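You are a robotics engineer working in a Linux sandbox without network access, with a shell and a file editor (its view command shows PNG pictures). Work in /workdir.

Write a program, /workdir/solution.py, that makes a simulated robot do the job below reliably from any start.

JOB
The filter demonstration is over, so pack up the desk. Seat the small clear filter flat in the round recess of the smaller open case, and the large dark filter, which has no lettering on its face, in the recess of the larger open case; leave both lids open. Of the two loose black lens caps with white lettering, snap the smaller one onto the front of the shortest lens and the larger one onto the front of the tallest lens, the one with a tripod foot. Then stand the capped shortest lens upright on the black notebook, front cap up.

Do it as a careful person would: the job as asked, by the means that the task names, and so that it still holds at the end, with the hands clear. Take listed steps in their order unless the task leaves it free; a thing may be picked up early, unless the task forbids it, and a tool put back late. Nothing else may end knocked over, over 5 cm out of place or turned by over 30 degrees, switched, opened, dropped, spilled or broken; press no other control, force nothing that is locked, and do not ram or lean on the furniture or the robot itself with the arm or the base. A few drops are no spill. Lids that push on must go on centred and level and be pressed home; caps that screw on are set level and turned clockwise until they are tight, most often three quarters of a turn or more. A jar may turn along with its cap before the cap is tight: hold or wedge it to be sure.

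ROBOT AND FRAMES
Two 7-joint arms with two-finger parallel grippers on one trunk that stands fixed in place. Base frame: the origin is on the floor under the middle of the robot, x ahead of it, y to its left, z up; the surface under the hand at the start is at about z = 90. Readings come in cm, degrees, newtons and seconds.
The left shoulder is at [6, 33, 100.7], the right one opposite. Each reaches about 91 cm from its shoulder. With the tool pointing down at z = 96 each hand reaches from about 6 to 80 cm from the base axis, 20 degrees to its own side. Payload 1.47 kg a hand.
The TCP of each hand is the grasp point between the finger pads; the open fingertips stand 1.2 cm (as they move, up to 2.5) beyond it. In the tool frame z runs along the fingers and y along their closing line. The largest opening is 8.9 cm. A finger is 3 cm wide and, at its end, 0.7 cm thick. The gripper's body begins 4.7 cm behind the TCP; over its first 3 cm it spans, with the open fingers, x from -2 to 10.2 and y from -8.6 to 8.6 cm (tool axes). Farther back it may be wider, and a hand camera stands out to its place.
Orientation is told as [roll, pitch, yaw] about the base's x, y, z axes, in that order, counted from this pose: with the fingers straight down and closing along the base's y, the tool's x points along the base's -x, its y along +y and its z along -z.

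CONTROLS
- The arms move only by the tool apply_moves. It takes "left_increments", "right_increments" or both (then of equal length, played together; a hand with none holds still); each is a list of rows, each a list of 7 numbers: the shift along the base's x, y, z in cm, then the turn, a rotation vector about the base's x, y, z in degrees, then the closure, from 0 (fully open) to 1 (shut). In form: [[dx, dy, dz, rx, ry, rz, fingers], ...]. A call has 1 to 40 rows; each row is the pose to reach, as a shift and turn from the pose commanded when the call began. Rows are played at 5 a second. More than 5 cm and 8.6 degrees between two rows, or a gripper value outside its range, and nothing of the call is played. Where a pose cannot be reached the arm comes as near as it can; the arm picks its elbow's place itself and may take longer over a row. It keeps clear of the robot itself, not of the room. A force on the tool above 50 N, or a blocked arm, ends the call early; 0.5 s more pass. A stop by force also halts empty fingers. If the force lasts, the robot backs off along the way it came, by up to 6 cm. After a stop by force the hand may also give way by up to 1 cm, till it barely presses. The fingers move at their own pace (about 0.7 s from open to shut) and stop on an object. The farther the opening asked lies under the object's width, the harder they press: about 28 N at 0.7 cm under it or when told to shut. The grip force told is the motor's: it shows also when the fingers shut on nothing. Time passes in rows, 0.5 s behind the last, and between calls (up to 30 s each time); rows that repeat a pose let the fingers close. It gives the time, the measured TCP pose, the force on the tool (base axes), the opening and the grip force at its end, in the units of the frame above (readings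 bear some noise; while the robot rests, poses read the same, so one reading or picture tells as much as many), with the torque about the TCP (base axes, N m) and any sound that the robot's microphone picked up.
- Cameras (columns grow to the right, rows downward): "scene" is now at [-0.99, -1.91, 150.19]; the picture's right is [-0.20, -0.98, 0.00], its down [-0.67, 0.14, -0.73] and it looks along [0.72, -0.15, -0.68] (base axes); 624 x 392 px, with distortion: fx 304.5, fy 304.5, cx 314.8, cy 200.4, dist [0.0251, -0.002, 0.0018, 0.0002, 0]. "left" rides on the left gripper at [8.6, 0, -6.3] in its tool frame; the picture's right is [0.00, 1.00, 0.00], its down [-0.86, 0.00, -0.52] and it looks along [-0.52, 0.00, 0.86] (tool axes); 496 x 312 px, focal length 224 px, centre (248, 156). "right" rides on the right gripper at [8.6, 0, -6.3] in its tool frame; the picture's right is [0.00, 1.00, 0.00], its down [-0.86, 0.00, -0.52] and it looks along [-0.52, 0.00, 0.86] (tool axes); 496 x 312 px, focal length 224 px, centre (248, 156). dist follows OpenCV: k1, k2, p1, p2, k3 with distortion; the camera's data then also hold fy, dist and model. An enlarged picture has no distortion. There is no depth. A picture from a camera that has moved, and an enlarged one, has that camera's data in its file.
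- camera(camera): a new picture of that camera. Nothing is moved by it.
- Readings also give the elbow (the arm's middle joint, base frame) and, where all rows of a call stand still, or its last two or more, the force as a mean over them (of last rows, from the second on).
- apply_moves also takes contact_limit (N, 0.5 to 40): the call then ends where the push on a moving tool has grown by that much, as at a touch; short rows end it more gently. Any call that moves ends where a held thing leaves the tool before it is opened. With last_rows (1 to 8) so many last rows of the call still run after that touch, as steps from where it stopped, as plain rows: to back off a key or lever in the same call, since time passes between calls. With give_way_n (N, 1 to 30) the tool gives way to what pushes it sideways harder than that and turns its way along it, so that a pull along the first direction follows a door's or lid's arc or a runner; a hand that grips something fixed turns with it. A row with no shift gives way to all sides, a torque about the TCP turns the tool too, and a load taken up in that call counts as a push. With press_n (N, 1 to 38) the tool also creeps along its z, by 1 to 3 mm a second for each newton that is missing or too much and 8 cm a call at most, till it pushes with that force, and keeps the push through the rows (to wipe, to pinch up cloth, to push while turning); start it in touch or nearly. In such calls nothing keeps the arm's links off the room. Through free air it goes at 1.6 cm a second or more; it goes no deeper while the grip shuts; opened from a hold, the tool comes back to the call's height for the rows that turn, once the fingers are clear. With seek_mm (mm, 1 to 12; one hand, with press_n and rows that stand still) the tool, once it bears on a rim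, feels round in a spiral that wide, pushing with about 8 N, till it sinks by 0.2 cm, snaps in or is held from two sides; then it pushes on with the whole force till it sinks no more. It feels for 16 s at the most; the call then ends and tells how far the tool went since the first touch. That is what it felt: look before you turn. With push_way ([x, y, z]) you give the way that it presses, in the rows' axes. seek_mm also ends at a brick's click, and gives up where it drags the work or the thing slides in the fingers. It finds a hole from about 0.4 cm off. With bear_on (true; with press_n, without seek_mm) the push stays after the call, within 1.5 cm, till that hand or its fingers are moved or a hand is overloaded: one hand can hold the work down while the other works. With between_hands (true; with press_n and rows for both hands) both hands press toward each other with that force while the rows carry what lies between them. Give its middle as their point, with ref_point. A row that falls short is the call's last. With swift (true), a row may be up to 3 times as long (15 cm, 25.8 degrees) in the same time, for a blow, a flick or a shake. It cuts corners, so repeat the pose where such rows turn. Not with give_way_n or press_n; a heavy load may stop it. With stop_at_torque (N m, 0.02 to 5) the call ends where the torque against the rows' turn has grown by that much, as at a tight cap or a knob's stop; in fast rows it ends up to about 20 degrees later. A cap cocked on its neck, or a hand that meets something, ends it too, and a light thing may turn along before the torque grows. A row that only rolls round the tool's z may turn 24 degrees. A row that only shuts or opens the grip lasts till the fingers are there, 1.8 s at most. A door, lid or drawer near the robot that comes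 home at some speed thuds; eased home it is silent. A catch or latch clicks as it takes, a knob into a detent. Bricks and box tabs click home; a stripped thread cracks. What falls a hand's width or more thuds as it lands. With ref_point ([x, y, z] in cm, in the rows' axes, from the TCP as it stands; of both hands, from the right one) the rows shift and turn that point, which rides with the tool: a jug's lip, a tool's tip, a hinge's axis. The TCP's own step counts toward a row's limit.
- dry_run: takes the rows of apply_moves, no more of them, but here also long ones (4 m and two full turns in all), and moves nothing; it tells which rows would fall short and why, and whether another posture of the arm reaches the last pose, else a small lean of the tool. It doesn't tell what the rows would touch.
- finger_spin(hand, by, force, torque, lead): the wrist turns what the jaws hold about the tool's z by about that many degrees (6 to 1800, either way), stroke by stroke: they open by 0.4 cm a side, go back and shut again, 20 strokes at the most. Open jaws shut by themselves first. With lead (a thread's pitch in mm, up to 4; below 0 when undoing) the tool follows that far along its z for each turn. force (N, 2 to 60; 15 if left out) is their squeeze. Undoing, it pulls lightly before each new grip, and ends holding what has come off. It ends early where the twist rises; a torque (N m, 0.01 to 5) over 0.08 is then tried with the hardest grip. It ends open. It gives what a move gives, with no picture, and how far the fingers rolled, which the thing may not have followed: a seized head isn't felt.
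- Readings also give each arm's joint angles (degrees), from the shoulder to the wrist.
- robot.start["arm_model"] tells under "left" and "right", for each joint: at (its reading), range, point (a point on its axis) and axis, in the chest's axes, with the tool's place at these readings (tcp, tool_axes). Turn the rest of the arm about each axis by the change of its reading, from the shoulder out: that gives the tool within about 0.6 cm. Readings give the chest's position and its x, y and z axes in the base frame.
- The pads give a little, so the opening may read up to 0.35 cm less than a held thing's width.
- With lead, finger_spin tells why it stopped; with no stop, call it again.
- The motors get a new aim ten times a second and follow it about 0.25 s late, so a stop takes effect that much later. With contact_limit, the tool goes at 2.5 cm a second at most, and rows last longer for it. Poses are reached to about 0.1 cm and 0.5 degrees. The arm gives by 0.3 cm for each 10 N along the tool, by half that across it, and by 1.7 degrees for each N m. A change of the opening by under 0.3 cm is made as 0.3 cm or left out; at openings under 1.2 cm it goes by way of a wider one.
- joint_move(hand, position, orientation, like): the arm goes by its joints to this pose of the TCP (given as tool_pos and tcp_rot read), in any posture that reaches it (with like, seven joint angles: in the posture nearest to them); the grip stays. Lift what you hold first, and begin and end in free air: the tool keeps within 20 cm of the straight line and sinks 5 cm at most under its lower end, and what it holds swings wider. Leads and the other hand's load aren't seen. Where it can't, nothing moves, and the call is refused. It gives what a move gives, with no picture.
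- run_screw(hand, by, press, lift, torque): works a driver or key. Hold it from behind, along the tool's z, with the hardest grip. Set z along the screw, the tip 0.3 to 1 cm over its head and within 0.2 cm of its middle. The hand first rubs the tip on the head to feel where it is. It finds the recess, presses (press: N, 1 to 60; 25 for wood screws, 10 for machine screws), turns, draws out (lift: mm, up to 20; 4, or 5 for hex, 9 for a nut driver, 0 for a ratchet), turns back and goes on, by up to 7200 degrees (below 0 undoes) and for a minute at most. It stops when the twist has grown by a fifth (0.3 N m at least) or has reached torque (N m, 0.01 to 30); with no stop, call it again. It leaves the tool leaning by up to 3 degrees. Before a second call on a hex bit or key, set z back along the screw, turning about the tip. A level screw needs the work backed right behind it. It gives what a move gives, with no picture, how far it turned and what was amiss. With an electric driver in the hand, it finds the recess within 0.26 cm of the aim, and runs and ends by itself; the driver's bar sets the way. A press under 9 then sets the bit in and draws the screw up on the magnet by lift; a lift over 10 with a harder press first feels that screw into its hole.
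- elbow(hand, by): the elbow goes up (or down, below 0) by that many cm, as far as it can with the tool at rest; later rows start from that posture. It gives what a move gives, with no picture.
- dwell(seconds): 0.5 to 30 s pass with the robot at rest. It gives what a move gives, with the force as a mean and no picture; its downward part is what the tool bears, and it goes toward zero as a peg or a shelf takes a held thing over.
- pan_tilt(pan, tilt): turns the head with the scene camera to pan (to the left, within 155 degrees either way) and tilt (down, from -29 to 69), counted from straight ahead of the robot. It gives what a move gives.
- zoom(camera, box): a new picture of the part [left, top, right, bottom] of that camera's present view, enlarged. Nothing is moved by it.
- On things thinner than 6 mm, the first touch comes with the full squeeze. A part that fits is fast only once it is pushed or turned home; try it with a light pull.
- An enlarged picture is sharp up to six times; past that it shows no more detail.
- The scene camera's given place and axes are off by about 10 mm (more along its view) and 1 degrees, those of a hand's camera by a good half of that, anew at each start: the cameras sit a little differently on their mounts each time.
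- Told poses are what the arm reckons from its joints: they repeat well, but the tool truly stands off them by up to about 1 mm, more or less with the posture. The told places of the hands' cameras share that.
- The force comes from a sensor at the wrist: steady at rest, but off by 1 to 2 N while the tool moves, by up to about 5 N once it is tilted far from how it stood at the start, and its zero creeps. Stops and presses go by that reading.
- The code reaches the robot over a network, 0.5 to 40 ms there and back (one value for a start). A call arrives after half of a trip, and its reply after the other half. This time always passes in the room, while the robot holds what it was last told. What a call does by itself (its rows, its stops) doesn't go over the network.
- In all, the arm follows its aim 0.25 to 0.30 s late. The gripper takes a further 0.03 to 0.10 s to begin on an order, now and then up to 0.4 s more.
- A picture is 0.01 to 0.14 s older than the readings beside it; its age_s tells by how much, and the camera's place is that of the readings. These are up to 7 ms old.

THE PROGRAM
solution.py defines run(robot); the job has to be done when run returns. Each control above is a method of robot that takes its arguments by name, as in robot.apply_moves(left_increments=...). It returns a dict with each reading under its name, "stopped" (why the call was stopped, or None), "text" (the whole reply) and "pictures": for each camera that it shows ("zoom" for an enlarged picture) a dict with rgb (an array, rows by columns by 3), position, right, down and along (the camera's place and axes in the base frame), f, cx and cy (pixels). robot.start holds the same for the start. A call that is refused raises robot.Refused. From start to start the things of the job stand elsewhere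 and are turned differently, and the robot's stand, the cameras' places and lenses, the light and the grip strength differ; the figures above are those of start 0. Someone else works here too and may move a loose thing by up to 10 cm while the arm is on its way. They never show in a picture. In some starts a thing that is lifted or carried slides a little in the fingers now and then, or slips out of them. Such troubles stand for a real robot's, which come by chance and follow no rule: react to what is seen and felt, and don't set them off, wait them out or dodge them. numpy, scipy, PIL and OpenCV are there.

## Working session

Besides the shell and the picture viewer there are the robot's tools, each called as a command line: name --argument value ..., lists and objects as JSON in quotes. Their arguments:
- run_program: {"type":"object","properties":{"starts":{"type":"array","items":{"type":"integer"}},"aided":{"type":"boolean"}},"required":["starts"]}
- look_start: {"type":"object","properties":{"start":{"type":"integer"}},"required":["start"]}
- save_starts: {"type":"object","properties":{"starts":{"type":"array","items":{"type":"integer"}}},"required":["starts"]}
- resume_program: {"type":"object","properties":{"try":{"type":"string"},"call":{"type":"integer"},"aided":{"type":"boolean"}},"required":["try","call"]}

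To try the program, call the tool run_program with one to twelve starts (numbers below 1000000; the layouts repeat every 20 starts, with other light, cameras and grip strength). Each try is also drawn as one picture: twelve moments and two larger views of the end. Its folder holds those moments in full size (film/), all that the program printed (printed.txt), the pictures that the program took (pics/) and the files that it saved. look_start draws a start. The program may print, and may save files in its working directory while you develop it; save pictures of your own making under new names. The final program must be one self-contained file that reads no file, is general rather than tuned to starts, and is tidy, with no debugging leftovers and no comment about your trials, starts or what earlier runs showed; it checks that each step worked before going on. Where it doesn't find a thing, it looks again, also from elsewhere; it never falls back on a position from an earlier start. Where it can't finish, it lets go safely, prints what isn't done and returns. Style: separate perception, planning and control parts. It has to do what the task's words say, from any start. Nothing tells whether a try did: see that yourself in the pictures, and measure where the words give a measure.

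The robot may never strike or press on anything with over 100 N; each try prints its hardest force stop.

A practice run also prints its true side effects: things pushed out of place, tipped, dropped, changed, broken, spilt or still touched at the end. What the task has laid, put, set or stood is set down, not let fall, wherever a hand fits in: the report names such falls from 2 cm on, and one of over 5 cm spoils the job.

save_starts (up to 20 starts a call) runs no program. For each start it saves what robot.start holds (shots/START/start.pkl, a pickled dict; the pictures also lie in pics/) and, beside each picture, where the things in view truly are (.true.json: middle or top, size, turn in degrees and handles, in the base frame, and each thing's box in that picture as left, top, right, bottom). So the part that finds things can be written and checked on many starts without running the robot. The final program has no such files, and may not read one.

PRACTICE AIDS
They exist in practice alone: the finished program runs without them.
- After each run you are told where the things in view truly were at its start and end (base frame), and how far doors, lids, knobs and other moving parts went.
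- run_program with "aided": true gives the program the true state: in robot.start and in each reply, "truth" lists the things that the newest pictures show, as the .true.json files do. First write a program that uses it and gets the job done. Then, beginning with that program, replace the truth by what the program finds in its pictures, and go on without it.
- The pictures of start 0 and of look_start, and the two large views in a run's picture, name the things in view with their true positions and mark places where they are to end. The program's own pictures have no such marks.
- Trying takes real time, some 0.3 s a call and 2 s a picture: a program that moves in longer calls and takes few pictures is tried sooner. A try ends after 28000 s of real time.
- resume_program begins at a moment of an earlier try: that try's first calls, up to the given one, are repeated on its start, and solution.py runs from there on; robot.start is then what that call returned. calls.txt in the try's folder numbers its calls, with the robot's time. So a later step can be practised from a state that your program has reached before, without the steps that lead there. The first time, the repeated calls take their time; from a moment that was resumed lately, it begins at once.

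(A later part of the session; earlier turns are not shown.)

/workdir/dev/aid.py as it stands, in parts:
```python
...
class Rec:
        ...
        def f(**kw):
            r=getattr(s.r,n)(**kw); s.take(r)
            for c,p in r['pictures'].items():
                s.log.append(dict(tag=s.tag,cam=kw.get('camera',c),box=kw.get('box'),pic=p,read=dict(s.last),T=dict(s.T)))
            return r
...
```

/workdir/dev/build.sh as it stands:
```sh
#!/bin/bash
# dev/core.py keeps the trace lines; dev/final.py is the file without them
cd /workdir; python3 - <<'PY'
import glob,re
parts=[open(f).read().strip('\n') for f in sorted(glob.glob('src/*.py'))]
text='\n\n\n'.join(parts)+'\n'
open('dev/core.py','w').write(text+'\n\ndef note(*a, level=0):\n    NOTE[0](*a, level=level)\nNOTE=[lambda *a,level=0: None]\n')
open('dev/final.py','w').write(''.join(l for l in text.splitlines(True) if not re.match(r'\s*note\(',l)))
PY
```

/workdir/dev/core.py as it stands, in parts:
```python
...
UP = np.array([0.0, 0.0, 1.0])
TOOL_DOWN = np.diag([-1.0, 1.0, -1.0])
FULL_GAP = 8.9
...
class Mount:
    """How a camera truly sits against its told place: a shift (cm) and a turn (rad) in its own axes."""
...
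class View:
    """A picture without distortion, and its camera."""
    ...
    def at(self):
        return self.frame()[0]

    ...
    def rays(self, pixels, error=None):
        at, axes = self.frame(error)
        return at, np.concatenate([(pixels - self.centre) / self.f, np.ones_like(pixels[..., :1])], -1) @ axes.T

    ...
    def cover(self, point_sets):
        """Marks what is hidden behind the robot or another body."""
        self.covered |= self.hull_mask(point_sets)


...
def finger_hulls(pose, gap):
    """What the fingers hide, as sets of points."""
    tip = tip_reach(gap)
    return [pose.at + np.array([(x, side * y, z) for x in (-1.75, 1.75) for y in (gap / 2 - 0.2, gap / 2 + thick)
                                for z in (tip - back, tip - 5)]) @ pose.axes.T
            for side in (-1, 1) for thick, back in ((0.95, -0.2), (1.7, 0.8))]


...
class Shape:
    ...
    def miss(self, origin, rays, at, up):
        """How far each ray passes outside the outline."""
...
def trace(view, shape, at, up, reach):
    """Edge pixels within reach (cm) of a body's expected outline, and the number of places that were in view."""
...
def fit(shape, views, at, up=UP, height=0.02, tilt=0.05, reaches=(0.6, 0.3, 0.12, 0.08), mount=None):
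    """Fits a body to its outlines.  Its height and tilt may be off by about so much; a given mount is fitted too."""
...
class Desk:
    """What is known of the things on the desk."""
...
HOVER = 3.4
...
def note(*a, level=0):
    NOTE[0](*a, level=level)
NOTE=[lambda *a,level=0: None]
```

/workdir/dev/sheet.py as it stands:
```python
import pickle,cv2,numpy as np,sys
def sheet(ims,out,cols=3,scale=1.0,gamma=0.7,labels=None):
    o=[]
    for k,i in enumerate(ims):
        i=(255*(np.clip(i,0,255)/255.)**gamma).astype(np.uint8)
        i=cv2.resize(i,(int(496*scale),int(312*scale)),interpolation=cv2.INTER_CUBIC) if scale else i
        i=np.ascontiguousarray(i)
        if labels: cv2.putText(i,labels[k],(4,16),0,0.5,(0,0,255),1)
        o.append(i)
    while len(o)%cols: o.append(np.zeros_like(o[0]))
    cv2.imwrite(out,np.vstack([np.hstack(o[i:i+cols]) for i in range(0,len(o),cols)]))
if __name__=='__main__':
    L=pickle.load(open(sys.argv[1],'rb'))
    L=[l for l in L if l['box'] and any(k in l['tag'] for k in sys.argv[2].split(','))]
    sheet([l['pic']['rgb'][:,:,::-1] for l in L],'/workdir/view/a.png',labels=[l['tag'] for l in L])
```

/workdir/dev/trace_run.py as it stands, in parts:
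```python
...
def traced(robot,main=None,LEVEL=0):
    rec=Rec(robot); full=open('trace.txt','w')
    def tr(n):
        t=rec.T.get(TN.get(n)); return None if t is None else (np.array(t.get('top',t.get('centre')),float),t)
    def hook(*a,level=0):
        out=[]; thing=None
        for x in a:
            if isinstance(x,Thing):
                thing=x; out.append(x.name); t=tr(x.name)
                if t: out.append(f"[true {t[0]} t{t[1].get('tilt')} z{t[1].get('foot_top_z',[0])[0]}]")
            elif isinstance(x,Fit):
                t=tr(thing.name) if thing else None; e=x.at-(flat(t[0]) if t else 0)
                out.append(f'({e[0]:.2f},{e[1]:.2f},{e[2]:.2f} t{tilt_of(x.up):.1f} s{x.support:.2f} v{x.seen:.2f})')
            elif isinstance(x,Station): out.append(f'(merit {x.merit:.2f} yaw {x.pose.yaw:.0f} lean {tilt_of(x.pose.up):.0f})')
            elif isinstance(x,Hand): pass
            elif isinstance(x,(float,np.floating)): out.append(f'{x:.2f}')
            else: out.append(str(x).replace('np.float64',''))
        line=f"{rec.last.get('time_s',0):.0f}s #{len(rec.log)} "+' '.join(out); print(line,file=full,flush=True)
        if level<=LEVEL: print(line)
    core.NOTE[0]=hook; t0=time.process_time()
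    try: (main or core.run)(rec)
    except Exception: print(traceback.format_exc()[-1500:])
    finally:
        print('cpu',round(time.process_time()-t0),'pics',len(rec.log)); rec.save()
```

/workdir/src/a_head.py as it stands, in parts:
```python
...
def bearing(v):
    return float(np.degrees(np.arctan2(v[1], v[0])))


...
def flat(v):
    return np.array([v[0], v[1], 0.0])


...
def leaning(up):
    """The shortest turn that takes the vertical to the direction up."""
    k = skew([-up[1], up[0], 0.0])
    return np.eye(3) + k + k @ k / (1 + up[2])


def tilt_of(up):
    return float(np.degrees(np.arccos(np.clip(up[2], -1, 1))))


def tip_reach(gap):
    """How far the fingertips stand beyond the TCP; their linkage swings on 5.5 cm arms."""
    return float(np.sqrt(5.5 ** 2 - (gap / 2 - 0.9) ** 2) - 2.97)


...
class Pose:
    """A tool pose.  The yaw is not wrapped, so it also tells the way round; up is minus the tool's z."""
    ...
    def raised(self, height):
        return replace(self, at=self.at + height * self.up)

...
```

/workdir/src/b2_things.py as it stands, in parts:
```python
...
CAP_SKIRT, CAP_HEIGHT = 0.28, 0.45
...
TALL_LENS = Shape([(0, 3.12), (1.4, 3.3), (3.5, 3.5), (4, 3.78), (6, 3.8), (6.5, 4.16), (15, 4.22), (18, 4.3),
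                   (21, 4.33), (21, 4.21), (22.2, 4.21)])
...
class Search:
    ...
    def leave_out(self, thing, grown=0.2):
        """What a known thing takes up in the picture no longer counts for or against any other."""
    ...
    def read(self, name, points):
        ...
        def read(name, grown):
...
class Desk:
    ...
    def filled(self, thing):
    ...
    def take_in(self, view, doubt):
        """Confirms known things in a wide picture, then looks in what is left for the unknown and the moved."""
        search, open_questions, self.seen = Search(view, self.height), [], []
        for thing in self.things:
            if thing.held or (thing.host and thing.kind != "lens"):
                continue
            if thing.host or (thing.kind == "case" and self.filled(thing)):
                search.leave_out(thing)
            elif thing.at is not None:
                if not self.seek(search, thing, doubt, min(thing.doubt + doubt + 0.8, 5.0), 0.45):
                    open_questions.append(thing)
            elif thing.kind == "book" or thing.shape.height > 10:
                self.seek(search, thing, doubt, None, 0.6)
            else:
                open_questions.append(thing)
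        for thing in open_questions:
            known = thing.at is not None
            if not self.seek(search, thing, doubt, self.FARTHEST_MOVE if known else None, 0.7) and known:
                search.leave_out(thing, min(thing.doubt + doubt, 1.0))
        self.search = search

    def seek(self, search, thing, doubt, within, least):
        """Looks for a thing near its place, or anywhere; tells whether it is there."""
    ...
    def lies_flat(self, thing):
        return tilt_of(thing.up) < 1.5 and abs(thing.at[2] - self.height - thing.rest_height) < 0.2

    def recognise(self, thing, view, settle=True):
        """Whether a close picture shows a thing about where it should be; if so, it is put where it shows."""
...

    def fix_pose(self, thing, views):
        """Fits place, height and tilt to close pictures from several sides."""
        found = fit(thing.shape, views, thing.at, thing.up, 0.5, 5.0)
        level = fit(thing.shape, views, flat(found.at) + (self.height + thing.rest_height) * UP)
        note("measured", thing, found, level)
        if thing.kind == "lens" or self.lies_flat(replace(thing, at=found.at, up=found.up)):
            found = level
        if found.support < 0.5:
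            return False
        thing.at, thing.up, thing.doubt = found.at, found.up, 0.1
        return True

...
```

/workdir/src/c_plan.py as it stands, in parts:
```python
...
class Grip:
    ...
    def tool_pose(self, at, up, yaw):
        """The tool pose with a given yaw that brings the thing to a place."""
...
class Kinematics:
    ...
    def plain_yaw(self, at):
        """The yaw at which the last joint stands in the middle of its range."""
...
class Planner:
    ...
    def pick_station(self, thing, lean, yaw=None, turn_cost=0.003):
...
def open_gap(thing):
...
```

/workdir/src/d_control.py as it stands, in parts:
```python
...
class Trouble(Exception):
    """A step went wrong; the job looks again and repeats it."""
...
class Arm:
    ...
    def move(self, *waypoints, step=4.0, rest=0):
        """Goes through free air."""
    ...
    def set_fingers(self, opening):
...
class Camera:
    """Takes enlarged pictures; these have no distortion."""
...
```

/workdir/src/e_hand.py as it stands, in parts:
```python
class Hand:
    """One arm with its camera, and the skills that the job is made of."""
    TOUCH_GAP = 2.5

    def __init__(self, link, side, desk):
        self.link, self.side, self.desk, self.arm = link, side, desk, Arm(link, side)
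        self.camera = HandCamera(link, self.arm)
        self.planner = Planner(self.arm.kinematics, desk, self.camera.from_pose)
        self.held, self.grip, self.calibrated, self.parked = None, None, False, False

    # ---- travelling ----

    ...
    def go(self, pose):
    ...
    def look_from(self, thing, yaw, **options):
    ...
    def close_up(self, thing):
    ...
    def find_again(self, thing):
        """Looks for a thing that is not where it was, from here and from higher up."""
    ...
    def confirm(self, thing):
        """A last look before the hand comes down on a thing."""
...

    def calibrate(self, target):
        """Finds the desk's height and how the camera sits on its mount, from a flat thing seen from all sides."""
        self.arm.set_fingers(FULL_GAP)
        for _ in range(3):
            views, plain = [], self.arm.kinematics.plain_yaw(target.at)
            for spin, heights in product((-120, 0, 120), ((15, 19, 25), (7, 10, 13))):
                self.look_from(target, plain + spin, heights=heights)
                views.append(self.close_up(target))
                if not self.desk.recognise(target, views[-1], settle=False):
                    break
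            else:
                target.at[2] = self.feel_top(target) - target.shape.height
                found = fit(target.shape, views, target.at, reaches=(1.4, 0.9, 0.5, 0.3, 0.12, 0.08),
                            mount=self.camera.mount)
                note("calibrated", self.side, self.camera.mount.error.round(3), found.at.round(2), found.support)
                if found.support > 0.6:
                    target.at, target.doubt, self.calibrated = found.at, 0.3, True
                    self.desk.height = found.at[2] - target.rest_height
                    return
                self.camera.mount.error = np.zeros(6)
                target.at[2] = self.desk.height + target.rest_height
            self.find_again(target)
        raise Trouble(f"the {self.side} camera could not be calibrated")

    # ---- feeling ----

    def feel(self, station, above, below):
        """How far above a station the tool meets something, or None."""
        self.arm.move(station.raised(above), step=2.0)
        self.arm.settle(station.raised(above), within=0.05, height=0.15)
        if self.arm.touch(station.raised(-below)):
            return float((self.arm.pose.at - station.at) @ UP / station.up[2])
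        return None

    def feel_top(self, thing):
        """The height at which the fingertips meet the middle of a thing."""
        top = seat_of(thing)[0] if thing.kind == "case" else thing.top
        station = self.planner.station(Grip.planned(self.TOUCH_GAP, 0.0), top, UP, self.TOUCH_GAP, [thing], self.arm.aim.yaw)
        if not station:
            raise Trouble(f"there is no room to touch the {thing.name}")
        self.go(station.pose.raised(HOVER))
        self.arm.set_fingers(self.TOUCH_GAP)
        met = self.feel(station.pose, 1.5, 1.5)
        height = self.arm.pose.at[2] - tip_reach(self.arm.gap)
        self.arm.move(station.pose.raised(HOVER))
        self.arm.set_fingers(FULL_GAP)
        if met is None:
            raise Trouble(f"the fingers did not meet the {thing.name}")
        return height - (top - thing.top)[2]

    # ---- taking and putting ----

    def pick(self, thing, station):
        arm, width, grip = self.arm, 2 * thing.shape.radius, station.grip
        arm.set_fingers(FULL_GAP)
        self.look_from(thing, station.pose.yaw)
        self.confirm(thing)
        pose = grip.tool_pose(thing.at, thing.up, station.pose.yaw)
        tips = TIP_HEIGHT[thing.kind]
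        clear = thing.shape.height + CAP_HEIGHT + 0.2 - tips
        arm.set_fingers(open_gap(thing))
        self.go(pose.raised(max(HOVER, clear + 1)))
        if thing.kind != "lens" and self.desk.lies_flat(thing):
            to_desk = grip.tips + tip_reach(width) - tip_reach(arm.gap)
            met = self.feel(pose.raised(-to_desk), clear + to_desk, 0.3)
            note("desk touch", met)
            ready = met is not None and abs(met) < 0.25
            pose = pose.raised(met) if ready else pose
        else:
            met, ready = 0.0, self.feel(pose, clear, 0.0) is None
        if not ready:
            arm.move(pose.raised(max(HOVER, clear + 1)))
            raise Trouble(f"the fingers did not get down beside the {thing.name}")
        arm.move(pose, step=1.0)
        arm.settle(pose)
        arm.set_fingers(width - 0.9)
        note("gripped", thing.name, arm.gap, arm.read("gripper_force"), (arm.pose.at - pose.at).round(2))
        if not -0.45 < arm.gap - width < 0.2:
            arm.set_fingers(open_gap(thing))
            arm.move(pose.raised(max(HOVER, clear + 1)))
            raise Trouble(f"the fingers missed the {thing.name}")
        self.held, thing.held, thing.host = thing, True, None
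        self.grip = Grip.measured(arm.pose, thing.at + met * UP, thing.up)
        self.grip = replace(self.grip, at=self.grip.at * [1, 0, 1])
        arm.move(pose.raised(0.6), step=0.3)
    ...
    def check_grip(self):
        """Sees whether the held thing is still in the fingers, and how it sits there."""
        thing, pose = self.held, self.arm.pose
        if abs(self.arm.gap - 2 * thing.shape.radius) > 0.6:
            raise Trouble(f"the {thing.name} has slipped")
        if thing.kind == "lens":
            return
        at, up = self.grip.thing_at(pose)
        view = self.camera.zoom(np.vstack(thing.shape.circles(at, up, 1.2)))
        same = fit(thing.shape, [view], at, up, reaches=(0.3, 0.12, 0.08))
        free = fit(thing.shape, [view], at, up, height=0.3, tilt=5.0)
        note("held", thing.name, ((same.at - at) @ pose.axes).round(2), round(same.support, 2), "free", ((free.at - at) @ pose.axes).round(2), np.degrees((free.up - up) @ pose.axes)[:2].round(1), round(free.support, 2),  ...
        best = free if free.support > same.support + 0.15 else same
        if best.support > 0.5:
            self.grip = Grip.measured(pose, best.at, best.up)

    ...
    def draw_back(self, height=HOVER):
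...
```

run_program --starts '[20]' --aided true

```text
start 20: the program ran to its end; ended at 106 s after 67 calls; force stops 0; side effects: none; picture: runs/015_start20/film.png
truly, at the start (base frame, cm): 58mm UV filter middle [42.4, -4.5, 90.3], turned -67.0 degrees; 58mm UV filter case top [59.4, 1.5, 90.3], turned 147.0 degrees; 77mm polarizing filter middle [34.0, -13.0, 90.2], turned -90.0 degrees; 77mm polarizing filter case top [49.0, -13.0, 90.3], turned 90.0 degrees; standard prime lens middle [43.0, -26.0, 93.6], turned -90.0 degrees; telephoto zoom lens middle [47.0, 15.0, 101.5], turned -90.0 degrees; standard prime rear cap middle [43.0, -26.0, 90.7], turned -90.0 degrees; notebook middle [47.0, -43.0, 90.6], turned -90.0 degrees; telephoto lens focus ring middle [47.0, 15.0, 107.3], turned to 0.0 degrees (shut 0.0, open 110.0); telephoto lens zoom ring middle [47.0, 15.0, 102.5], turned to 0.0 degrees (shut 0.0, open 80.0); tripod collar middle [47.0, 13.6, 97.2], turned to 0.0 degrees (shut 0.0, open 90.0); telephoto zoom front cap middle [33.0, 15.0, 90.4], turned -90.0 degrees; telephoto zoom rear cap middle [47.0, 15.0, 90.7], turned -90.0 degrees; standard lens focus ring middle [43.0, -26.0, 94.9], turned to 0.0 degrees (shut 0.0, open 110.0); 77mm polarizer ring middle [34.0, -13.0, 90.6], turned to -0.0 degrees (shut 0.0, open 360.0); standard prime front cap middle [32.0, -29.0, 90.4], turned -90.0 degrees
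truly, at the end (base frame, cm): 58mm UV filter middle [42.7, -4.3, 90.3], turned -65.0 degrees; 58mm UV filter case top [59.4, 1.5, 90.3], turned 147.0 degrees; 77mm polarizing filter middle [34.0, -13.0, 90.2], turned -90.0 degrees; 77mm polarizing filter case top [49.0, -13.0, 90.3], turned 90.0 degrees; standard prime lens middle [43.0, -26.0, 93.6], turned -90.0 degrees; telephoto zoom lens middle [47.0, 15.0, 101.5], turned -90.0 degrees; standard prime rear cap middle [43.0, -26.0, 90.7], turned -90.0 degrees; notebook middle [47.0, -43.0, 90.6], turned -90.0 degrees; 77mm polarizing filter case middle [49.0, -13.0, 90.4], turned 90.0 degrees; 77mm polarizer ring middle [34.0, -13.0, 90.6], turned to -0.0 degrees (shut 0.0, open 360.0); tripod collar middle [47.0, 13.6, 97.2], turned to 0.0 degrees (shut 0.0, open 90.0); 58mm UV filter case middle [59.4, 1.5, 90.4], turned 147.0 degrees; 77mm polarizing filter case lid middle [58.8, -13.0, 90.6], turned to 175.0 degrees (shut 0.0, open 175.0); telephoto zoom rear cap middle [47.0, 15.0, 90.7], turned -90.0 degrees; telephoto lens zoom ring middle [47.0, 15.0, 102.5], turned to 0.0 degrees (shut 0.0, open 80.0); standard lens focus ring middle [43.0, -26.0, 94.9], turned to 0.0 degrees (shut 0.0, open 110.0)
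truly, parts that move: telephoto lens focus ring turns from 0 (shut) to 110 (open) degrees: 0 at the start, 0 to 0 on the way, 0 at the end; telephoto lens zoom ring turns from 0 (shut) to 80 (open) degrees: 0 at the start, 0 to 0 on the way, 0 at the end; tripod collar turns from 0 (shut) to 90 (open) degrees: 0 at the start, 0 to 0 on the way, 0 at the end; standard lens focus ring turns from 0 (shut) to 110 (open) degrees: 0 at the start, 0 to 0 on the way, 0 at the end; 77mm polarizer ring turns from 0 (shut) to 360 (open) degrees: -0 at the start, -0 to -0 on the way, -0 at the end; 58mm UV filter case lid turns from 0 (shut) to 175 (open) degrees: 175 at the start, 175 to 175 on the way, 175 at the end; telephoto zoom focus switch slides from 0 (shut) to 4 (open) mm: 0 at the start, 0 to 0 on the way, 0 at the end; 77mm polarizing filter case lid turns from 0 (shut) to 175 (open) degrees: 175 at the start, 175 to 175 on the way, 175 at the end
7s #1 seen notebook 1.00 [ 46.79 -42.51  90.  ] -1 MOVED
7s #1 seen tall lens 0.93 [47.06 15.11 90.  ] 267 MOVED
7s #1 seen large case 0.98 [ 48.94 -12.68  90.32] 358 MOVED
7s #1 seen small case 0.93 [59.39  1.62 90.32] 56 MOVED
7s #1 seen short lens 1.00 [ 42.87 -25.53  90.  ] 0 MOVED
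7s #1 seen large cap 1.00 [33.33 15.32 90.  ] 0 MOVED
7s #1 seen dark filter 1.00 [ 34.08 -12.53  90.  ] 0 MOVED
7s #1 seen small cap 1.00 [ 31.9 -28.4  90. ] 0 MOVED
7s #1 seen clear filter 0.92 [42.45 -4.15 90.  ] 0 MOVED
47s #8 calibrated left [ 0.1   -0.629  0.727 -0.007 -0.001 -0.006] [33.02 14.95 90.06] 0.70
62s #11 measured tall lens [true [ 47.   15.  101.5] t0 z90.8] (-0.08,-0.03,90.07 t0.3 s0.83 v1.00) (0.01,-0.00,90.07 t0.0 s0.82 v1.00)
66s #12 seen spare lens 0.76 [ 43.19 -26.21  90.06] 0 MOVED
77s #14 measured small case [true [59.4  1.5 90.3] t0 z90.0] (0.06,-0.00,90.39 t0.1 s1.00 v1.00) (0.06,-0.00,90.38 t0.0 s1.00 v1.00)
92s #17 measured clear filter [true [42.4 -4.5 90.3] t0 z90.0] (0.03,0.02,90.03 t4.8 s0.72 v1.00) (0.04,-0.00,90.05 t0.0 s0.62 v1.00)
92s #17 plan left (merit 4.12 yaw 134 lean 5)
94s #18 confirmed clear filter [true [42.4 -4.5 90.3] t0 z90.0] (0.03,0.03,90.03 t4.8 s0.89 v1.00)
103s #18 gripped clear filter 5.11 1.1 [ 0.02 -0.19  0.36]
Traceback (most recent call last):
  File "/workdir/dev/trace_run.py", line 27, in traced
    try: (main or core.run)(rec)
         ~~~~~~~~~~~~~~~~~~^^^^^
  File "/workdir/dev/core.py", line 1643, in run
    Job(robot).do()
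    ~~~~~~~~~~~~~^^
  File "/workdir/dev/core.py", line 1635, in do
    step(desk[name], desk[host])
    ~~~~^^^^^^^^^^^^^^^^^^^^^^^^
  File "/workdir/dev/core.py", line 1594, in seat
    hand = self.fetch(disc, case)
  File "/workdir/dev/core.py", line 1589, in fetch
    self.ready(hand).pick(thing, station)
    ~~~~~~~~~~~~~~~~~~~~~^^^^^^^^^^^^^^^^
  File "/workdir/dev/core.py", line 1447, in pick
    raise Trouble(f"the fingers missed the {thing.name}")
core.Trouble: the fingers missed the clear filter

cpu 3 pics 18
```

```bash
cd /workdir/dev; cat > show.py <<'E'
import sys,glob,pickle; sys.path.insert(0,'/workdir/dev')
from trace_run import *
from sheet import sheet
def load(run): return pickle.load(open(glob.glob(f'/workdir/runs/{run}*/log.pkl')[0],'rb'))
def tool(l):
    h=l['cam']; ax=Rotation.from_euler('xyz',l['read'][h+'_tcp_rot'],degrees=True).as_matrix()@TOOL_DOWN
    up=-ax[:,2]; return Pose(np.array(l['read'][h+'_tool_pos']),bearing(leaning(up).T@-ax[:,0]),up),l['read'][h+'_finger_gap']
def mk(l,err=None):
    m=Mount()
    if err is not None: m.error=np.array(err,float)
    v=View(l['pic'],m)
    if l['cam']!='scene': v.cover(finger_hulls(*tool(l)))
    return v
def overlay(v,shape,at,up=UP,reach=.2,k=2):
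    im=cv2.resize((255*(v.rgb/255)**.7).astype(np.uint8),None,fx=k,fy=k,interpolation=cv2.INTER_CUBIC)
    e,_=trace(v,shape,at,up,reach)
    if len(e):
        m=shape.miss(*v.rays(e),at,up)
        for p,d in zip(e,m): cv2.circle(im,tuple(((p+.5)*k).astype(int)),2,(0,255,0) if abs(d)<.06 else (255,0,0) if d>0 else (0,0,255),-1)
    return im
def save(ims,cols=2):
    while len(ims)%cols: ims.append(0*ims[0])
    cv2.imwrite('/workdir/view/a.png',np.vstack([np.hstack(ims[i:i+cols]) for i in range(0,len(ims),cols)])[...,::-1])
if __name__=='__main__':
    L=load(sys.argv[1]); idx=eval(sys.argv[2]); sheet([L[i-1]['pic']['rgb'][...,::-1] for i in idx],'/workdir/view/a.png',labels=[str(i) for i in idx],cols=3)
E
python3 - <<'E'
from show import *
L=load('015'); err=[ 0.1,-0.629,0.727,-0.007,-0.001,-0.006]; D=Desk()
ims=[overlay(mk(L[i-1],err),D['clear filter'].shape,np.array([42.44,-4.5,90.02])) for i in(16,17)]+[overlay(mk(L[i-1],err),D['large cap'].shape,np.array([33.02,14.95,90.06])) for i in(4,7)]
save(ims)
E
```

```text
(no output)
```

View /workdir/view/a.png

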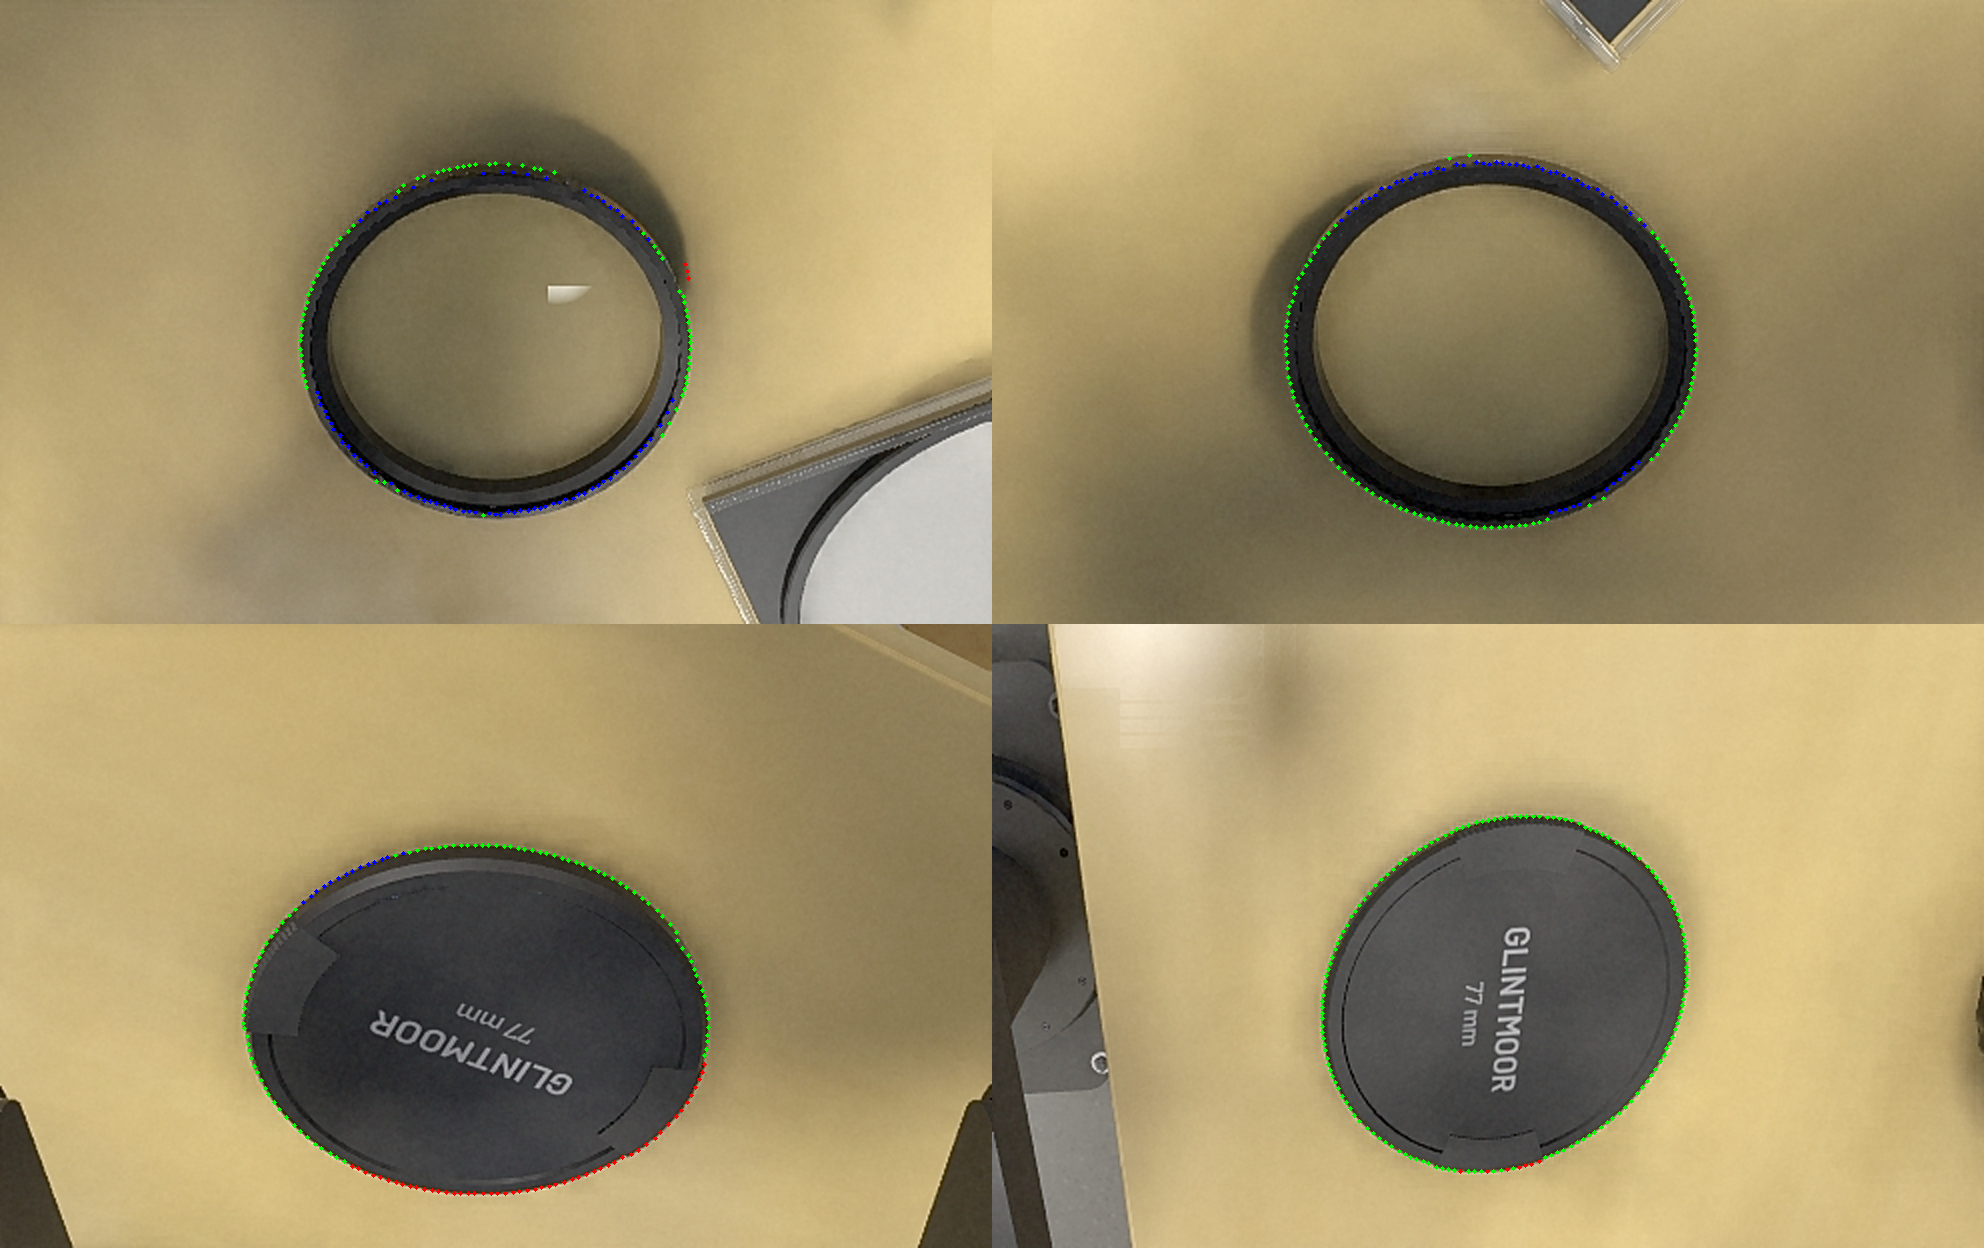

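```bash
cd /workdir; python3 - <<'E'
p='src/b2_things.py'; s=open(p).read()
old=s[s.index("        for thing in self.things:\n            if thing.held or (thing.host"):s.index("        for thing in open_questions:")]
new='''        for thing in self.things:
            if thing.held or (thing.host and thing.kind != "lens"):
                continue
            if thing.host or (thing.kind == "case" and self.filled(thing)):
                search.leave_out(thing)
            elif thing.at is None or not self.seek(search, thing, doubt, min(thing.doubt + doubt + 0.8, 5.0), 0.45):
                open_questions.append(thing)
'''
s=s.replace(old,new)
s=s.replace('''            known = thing.at is not None
            if not self.seek(search, thing, doubt, self.FARTHEST_MOVE if known else None, 0.7) and known:''','''            known, least = thing.at is not None, 0.6 if thing.kind == "book" or thing.shape is TALL_LENS else 0.7
            if not self.seek(search, thing, doubt, self.FARTHEST_MOVE if known else None, least) and known:''')
s=s.replace("        return tilt_of(thing.up) < 1.5 and abs(thing.at[2] - self.height - thing.rest_height) < 0.2","        return thing.at[2] - self.height - thing.rest_height < 0.17")
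open(p,'w').write(s)

p='src/e_hand.py'; s=open(p).read()
old=s[s.index("    def calibrate(self"):s.index("    # ---- feeling")]
new='''    def calibrate(self, target):
        """Finds how the camera sits on its mount, from a flat thing that is seen from all sides."""
        self.arm.set_fingers(FULL_GAP)
        for _ in range(3):
            views, plain = [], self.arm.kinematics.plain_yaw(target.at)
            for spin, heights in product((-120, 0, 120), ((15, 19, 25), (7, 10, 13))):
                self.look_from(target, plain + spin, heights=heights)
                views.append(self.close_up(target))
                if not self.desk.recognise(target, views[-1], settle=False):
                    break
            else:
                if self.desk.fix_mount(target, views, self.camera.mount):
                    station = target.kind == "cap" and self.planner.pick_station(target, 0, self.arm.aim.yaw)
                    if station:
                        self.desk.height += self.straddle(target, station.pose, station.grip)
                        self.draw_back()
                    self.calibrated = self.desk.fix_mount(target, views, self.camera.mount)
                    return
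            self.find_again(target)
        raise Trouble(f"the {self.side} camera could not be calibrated")

'''
s=s.replace(old,new)
old=s[s.index("    def feel_top(self"):s.index("        arm.move(pose, step=1.0)\n")]
new='''    # ---- taking and putting ----

    def straddle(self, thing, pose, grip):
        """Brings the open fingers down beside a thing; tells by how much the desk there is higher than thought."""
        clear = thing.shape.height + CAP_HEIGHT + 0.2 - grip.tips
        self.arm.set_fingers(open_gap(thing))
        self.go(pose.raised(max(HOVER, clear + 1)))
        if thing.kind != "lens" and self.desk.lies_flat(thing):
            to_desk = grip.tips + tip_reach(2 * thing.shape.radius) - tip_reach(self.arm.gap)
            met = self.feel(pose.raised(-to_desk), clear + to_desk, 0.4)
            note("desk touch", met)
            if met is not None and abs(met) < 0.3:
                return met
        elif self.feel(pose, clear, 0.0) is None:
            return 0.0
        self.arm.move(pose.raised(max(HOVER, clear + 1)))
        raise Trouble(f"the fingers did not get down beside the {thing.name}")

    def pick(self, thing, station):
        arm, width, grip = self.arm, 2 * thing.shape.radius, station.grip
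        arm.set_fingers(FULL_GAP)
        self.look_from(thing, station.pose.yaw)
        self.confirm(thing)
        pose = grip.tool_pose(thing.at, thing.up, station.pose.yaw)
        met = self.straddle(thing, pose, grip)
        pose = pose.raised(met)
'''
s=s.replace(old,new).replace('''            arm.set_fingers(open_gap(thing))
            arm.move(pose.raised(max(HOVER, clear + 1)))
''','''            arm.set_fingers(open_gap(thing))
            self.draw_back()
''').replace("    TOUCH_GAP = 2.5\n","")
s=s.replace("note(\"held\", thing.name,","note(\"held\", thing,")
open(p,'w').write(s)

p='src/b2_things.py'; s=open(p).read()
s=s.replace('''    def fix_pose(self''','''    def fix_mount(self, thing, views, mount):
        """Fits a camera's mount to its pictures of a thing that lies flat."""
        found = fit(thing.shape, views, flat(thing.at) + (self.height + thing.rest_height) * UP,
                    reaches=(1.4, 0.9, 0.5, 0.3, 0.12, 0.08), mount=mount)
        note("mount", mount.error.round(3), thing, found)
        if found.support < 0.55:
            mount.error = np.zeros(6)
            return False
        thing.at, thing.doubt = found.at, 0.2
        return True

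    def fix_pose(self''')
open(p,'w').write(s)

p='dev/trace_run.py'; s=open(p).read()
s=s.replace("    core.NOTE[0]=hook;","""    ofit=core.fit; calls=[]
    def fit_(shape,views,at,up=UP,*a,**k):
        r=ofit(shape,views,at,up,*a,**k); return r
    oz=core.Camera.zoom
    def z(self,points=None):
        v=oz(self,points); rec.log[-1]['view']=v; rec.log[-1]['by']=[f.name for f in traceback.extract_stack()[-6:-1]]; return v
    core.Camera.zoom=z
    core.NOTE[0]=hook;""").replace("print('cpu',round(time.process_time()-t0),'pics',len(rec.log)); rec.save()","""print('cpu',round(time.process_time()-t0),'pics',len(rec.log))
        for l in rec.log:
            if 'view' in l: v=l.pop('view'); l['err']=v.mount.error; l['covered']=np.packbits(v.covered>0)
        rec.save()""").replace("thing=x; out.append(x.name);","thing=x; out.append(x.name); rec.log[-1].setdefault('thing',x.name);")
open(p,'w').write(s)
E
dev/build.sh
```

```text
(no output)
```

run_program --starts '[20]' --aided true

```text
start 20: the program ran to its end; ended at 381 s after 264 calls; force stops 0; side effects: none; picture: runs/016_start20/film.png
truly, at the start (base frame, cm): 58mm UV filter middle [42.4, -4.5, 90.3], turned -67.0 degrees; 58mm UV filter case top [59.4, 1.5, 90.3], turned 147.0 degrees; 77mm polarizing filter middle [34.0, -13.0, 90.2], turned -90.0 degrees; 77mm polarizing filter case top [49.0, -13.0, 90.3], turned 90.0 degrees; standard prime lens middle [43.0, -26.0, 93.6], turned -90.0 degrees; telephoto zoom lens middle [47.0, 15.0, 101.5], turned -90.0 degrees; standard prime rear cap middle [43.0, -26.0, 90.7], turned -90.0 degrees; notebook middle [47.0, -43.0, 90.6], turned -90.0 degrees; telephoto lens focus ring middle [47.0, 15.0, 107.3], turned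 to 0.0 degrees (shut 0.0, open 110.0); telephoto lens zoom ring middle [47.0, 15.0, 102.5], turned to 0.0 degrees (shut 0.0, open 80.0); tripod collar middle [47.0, 13.6, 97.2], turned to 0.0 degrees (shut 0.0, open 90.0); telephoto zoom front cap middle [33.0, 15.0, 90.4], turned -90.0 degrees; telephoto zoom rear cap middle [47.0, 15.0, 90.7], turned -90.0 degrees; standard lens focus ring middle [43.0, -26.0, 94.9], turned to 0.0 degrees (shut 0.0, open 110.0); 77mm polarizer ring middle [34.0, -13.0, 90.6], turned to -0.0 degrees (shut 0.0, open 360.0); standard prime front cap middle [32.0, -29.0, 90.4], turned -90.0 degrees
truly, at the end (base frame, cm): 58mm UV filter middle [59.6, 1.5, 90.7], turned -102.0 degrees; 58mm UV filter case top [59.6, 1.5, 90.3], turned 149.0 degrees; 77mm polarizing filter middle [49.0, -13.0, 90.5], turned -89.0 degrees; 77mm polarizing filter case top [49.0, -13.0, 90.3], turned 90.0 degrees; standard prime lens middle [43.2, -26.1, 93.6], turned -89.0 degrees; telephoto zoom lens middle [47.0, 15.0, 101.5], turned -90.0 degrees; standard prime rear cap middle [43.2, -26.1, 90.7], turned -89.0 degrees; notebook middle [47.0, -43.0, 90.6], turned -90.0 degrees; telephoto lens focus ring middle [47.0, 15.0, 107.3], turned to 0.0 degrees (shut 0.0, open 110.0); telephoto lens zoom ring middle [47.0, 15.0, 102.5], turned to 0.0 degrees (shut 0.0, open 80.0); tripod collar middle [47.0, 13.6, 97.2], turned to 0.0 degrees (shut 0.0, open 90.0); telephoto zoom front cap middle [35.1, 16.4, 90.4], turned -92.0 degrees; telephoto zoom rear cap middle [47.0, 15.0, 90.7], turned -90.0 degrees; 58mm UV filter case middle [59.6, 1.5, 90.4], turned 149.0 degrees; 58mm UV filter case lid middle [63.7, 8.2, 90.5], turned to 175.0 degrees (shut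 0.0, open 175.0); 77mm polarizer ring middle [49.0, -13.0, 90.9], turned to -4.0 degrees (shut 0.0, open 360.0)
truly, parts that move: telephoto lens focus ring turns from 0 (shut) to 110 (open) degrees: 0 at the start, 0 to 0 on the way, 0 at the end; telephoto lens zoom ring turns from 0 (shut) to 80 (open) degrees: 0 at the start, 0 to 0 on the way, 0 at the end; tripod collar turns from 0 (shut) to 90 (open) degrees: 0 at the start, 0 to 0 on the way, 0 at the end; standard lens focus ring turns from 0 (shut) to 110 (open) degrees: 0 at the start, 0 to 0 on the way, 0 at the end; 77mm polarizer ring turns from 0 (shut) to 360 (open) degrees: -0 at the start, -4 to -0 on the way, -4 at the end; 58mm UV filter case lid turns from 0 (shut) to 175 (open) degrees: 175 at the start, 175 to 175 on the way, 175 at the end; telephoto zoom focus switch slides from 0 (shut) to 4 (open) mm: 0 at the start, 0 to 0 on the way, 0 at the end; 77mm polarizing filter case lid turns from 0 (shut) to 175 (open) degrees: 175 at the start, 175 to 175 on the way, 175 at the end
6  9.9] 
306s #48 press [ 0.05 -0.01 -0.  ] [-1.5  0.5 11.6] 
308s #48 press [ 0.1  -0.01 -0.01] [-2.5  0.4 13.7] 
309s #48 press [ 0.14  0.02 -0.05] [-1.4  0.4 14.6] 
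310s #48 press [ 0.16  0.02 -0.06] [-1.5  0.3 14.8] 
311s #48 press [ 0.19  0.   -0.11] [-1.6  0.1 16.1] 
312s #48 press [ 0.24  0.02 -0.16] [-1.7  0.4 17.8] 
314s #48 press [ 0.24  0.   -0.16] [-0.7  1.1 17.9] 
315s #48 press [ 0.26  0.03 -0.14] [-1.  -0.1 20. ] 
338s #51 measured tall lens [true [ 47.   15.  101.5] t0 z90.8] (-0.06,-0.04,90.03 t0.2 s0.86 v1.00) (0.02,0.01,90.08 t0.0 s0.68 v1.00)
355s #54 measured large cap [true [33.  15.  90.4] t0 z90.0] (0.00,-0.04,90.03 t1.3 s0.96 v1.00) (0.02,-0.02,90.09 t0.0 s0.67 v1.00)
355s #54 plan left (merit 4.29 yaw 126 lean 0)
358s #55 confirmed large cap [true [33.  15.  90.4] t0 z90.0] (0.09,-0.01,90.08 t0.0 s0.75 v1.00)
366s #55 desk touch -0.04
377s #55 gripped large cap 7.88 27.7 [-0.04  0.11  0.02]
379s #56 held large cap [true [33.  15.  93.8] t0 z93.4] [-0.04 -0.03 -0.01] 0.77 free [ 0.01 -0.06 -0.08] [-0.1  0.7] 0.88 0.74
Traceback (most recent call last):
  File "/workdir/dev/trace_run.py", line 34, in traced
    try: (main or core.run)(rec)
         ~~~~~~~~~~~~~~~~~~^^^^^
  File "/workdir/dev/core.py", line 1632, in run
    Job(robot).do()
    ~~~~~~~~~~~~~^^
  File "/workdir/dev/core.py", line 1624, in do
    step(desk[name], desk[host])
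    ~~~~^^^^^^^^^^^^^^^^^^^^^^^^
  File "/workdir/dev/core.py", line 1593, in snap_on
    pose, met = hand.lower_onto(lens)
                ~~~~~~~~~~~~~~~^^^^^^
  File "/workdir/dev/core.py", line 1468, in lower_onto
    self.aim_at(host, station)
    ~~~~~~~~~~~^^^^^^^^^^^^^^^
  File "/workdir/dev/core.py", line 1485, in aim_at
    self.look_from(host, station.pose.yaw, heights=(5.5, 8, 11, 17))
    ~~~~~~~~~~~~~~^^^^^^^^^^^^^^^^^^^^^^^^^^^^^^^^^^^^^^^^^^^^^^^^^^
  File "/workdir/dev/core.py", line 1329, in look_from
    self.visit(self.planner.viewpoints(thing, yaw, self.arm.gap, self.load, **options))
    ~~~~~~~~~~^^^^^^^^^^^^^^^^^^^^^^^^^^^^^^^^^^^^^^^^^^^^^^^^^^^^^^^^^^^^^^^^^^^^^^^^^
  File "/workdir/dev/core.py", line 1287, in visit
    arm.move(*waypoints, rest=1)
    ~~~~~~~~^^^^^^^^^^^^^^^^^^^^
  File "/workdir/dev/core.py", line 1182, in move
    raise Trouble(f"the {self.side} arm did not arrive: {stopped or 'out of reach'}")
core.Trouble: the left arm did not arrive: stopped in row 5 (left hand): the held thing left the tool; the commanded pose is now the measured one

cpu 7 pics 56
```

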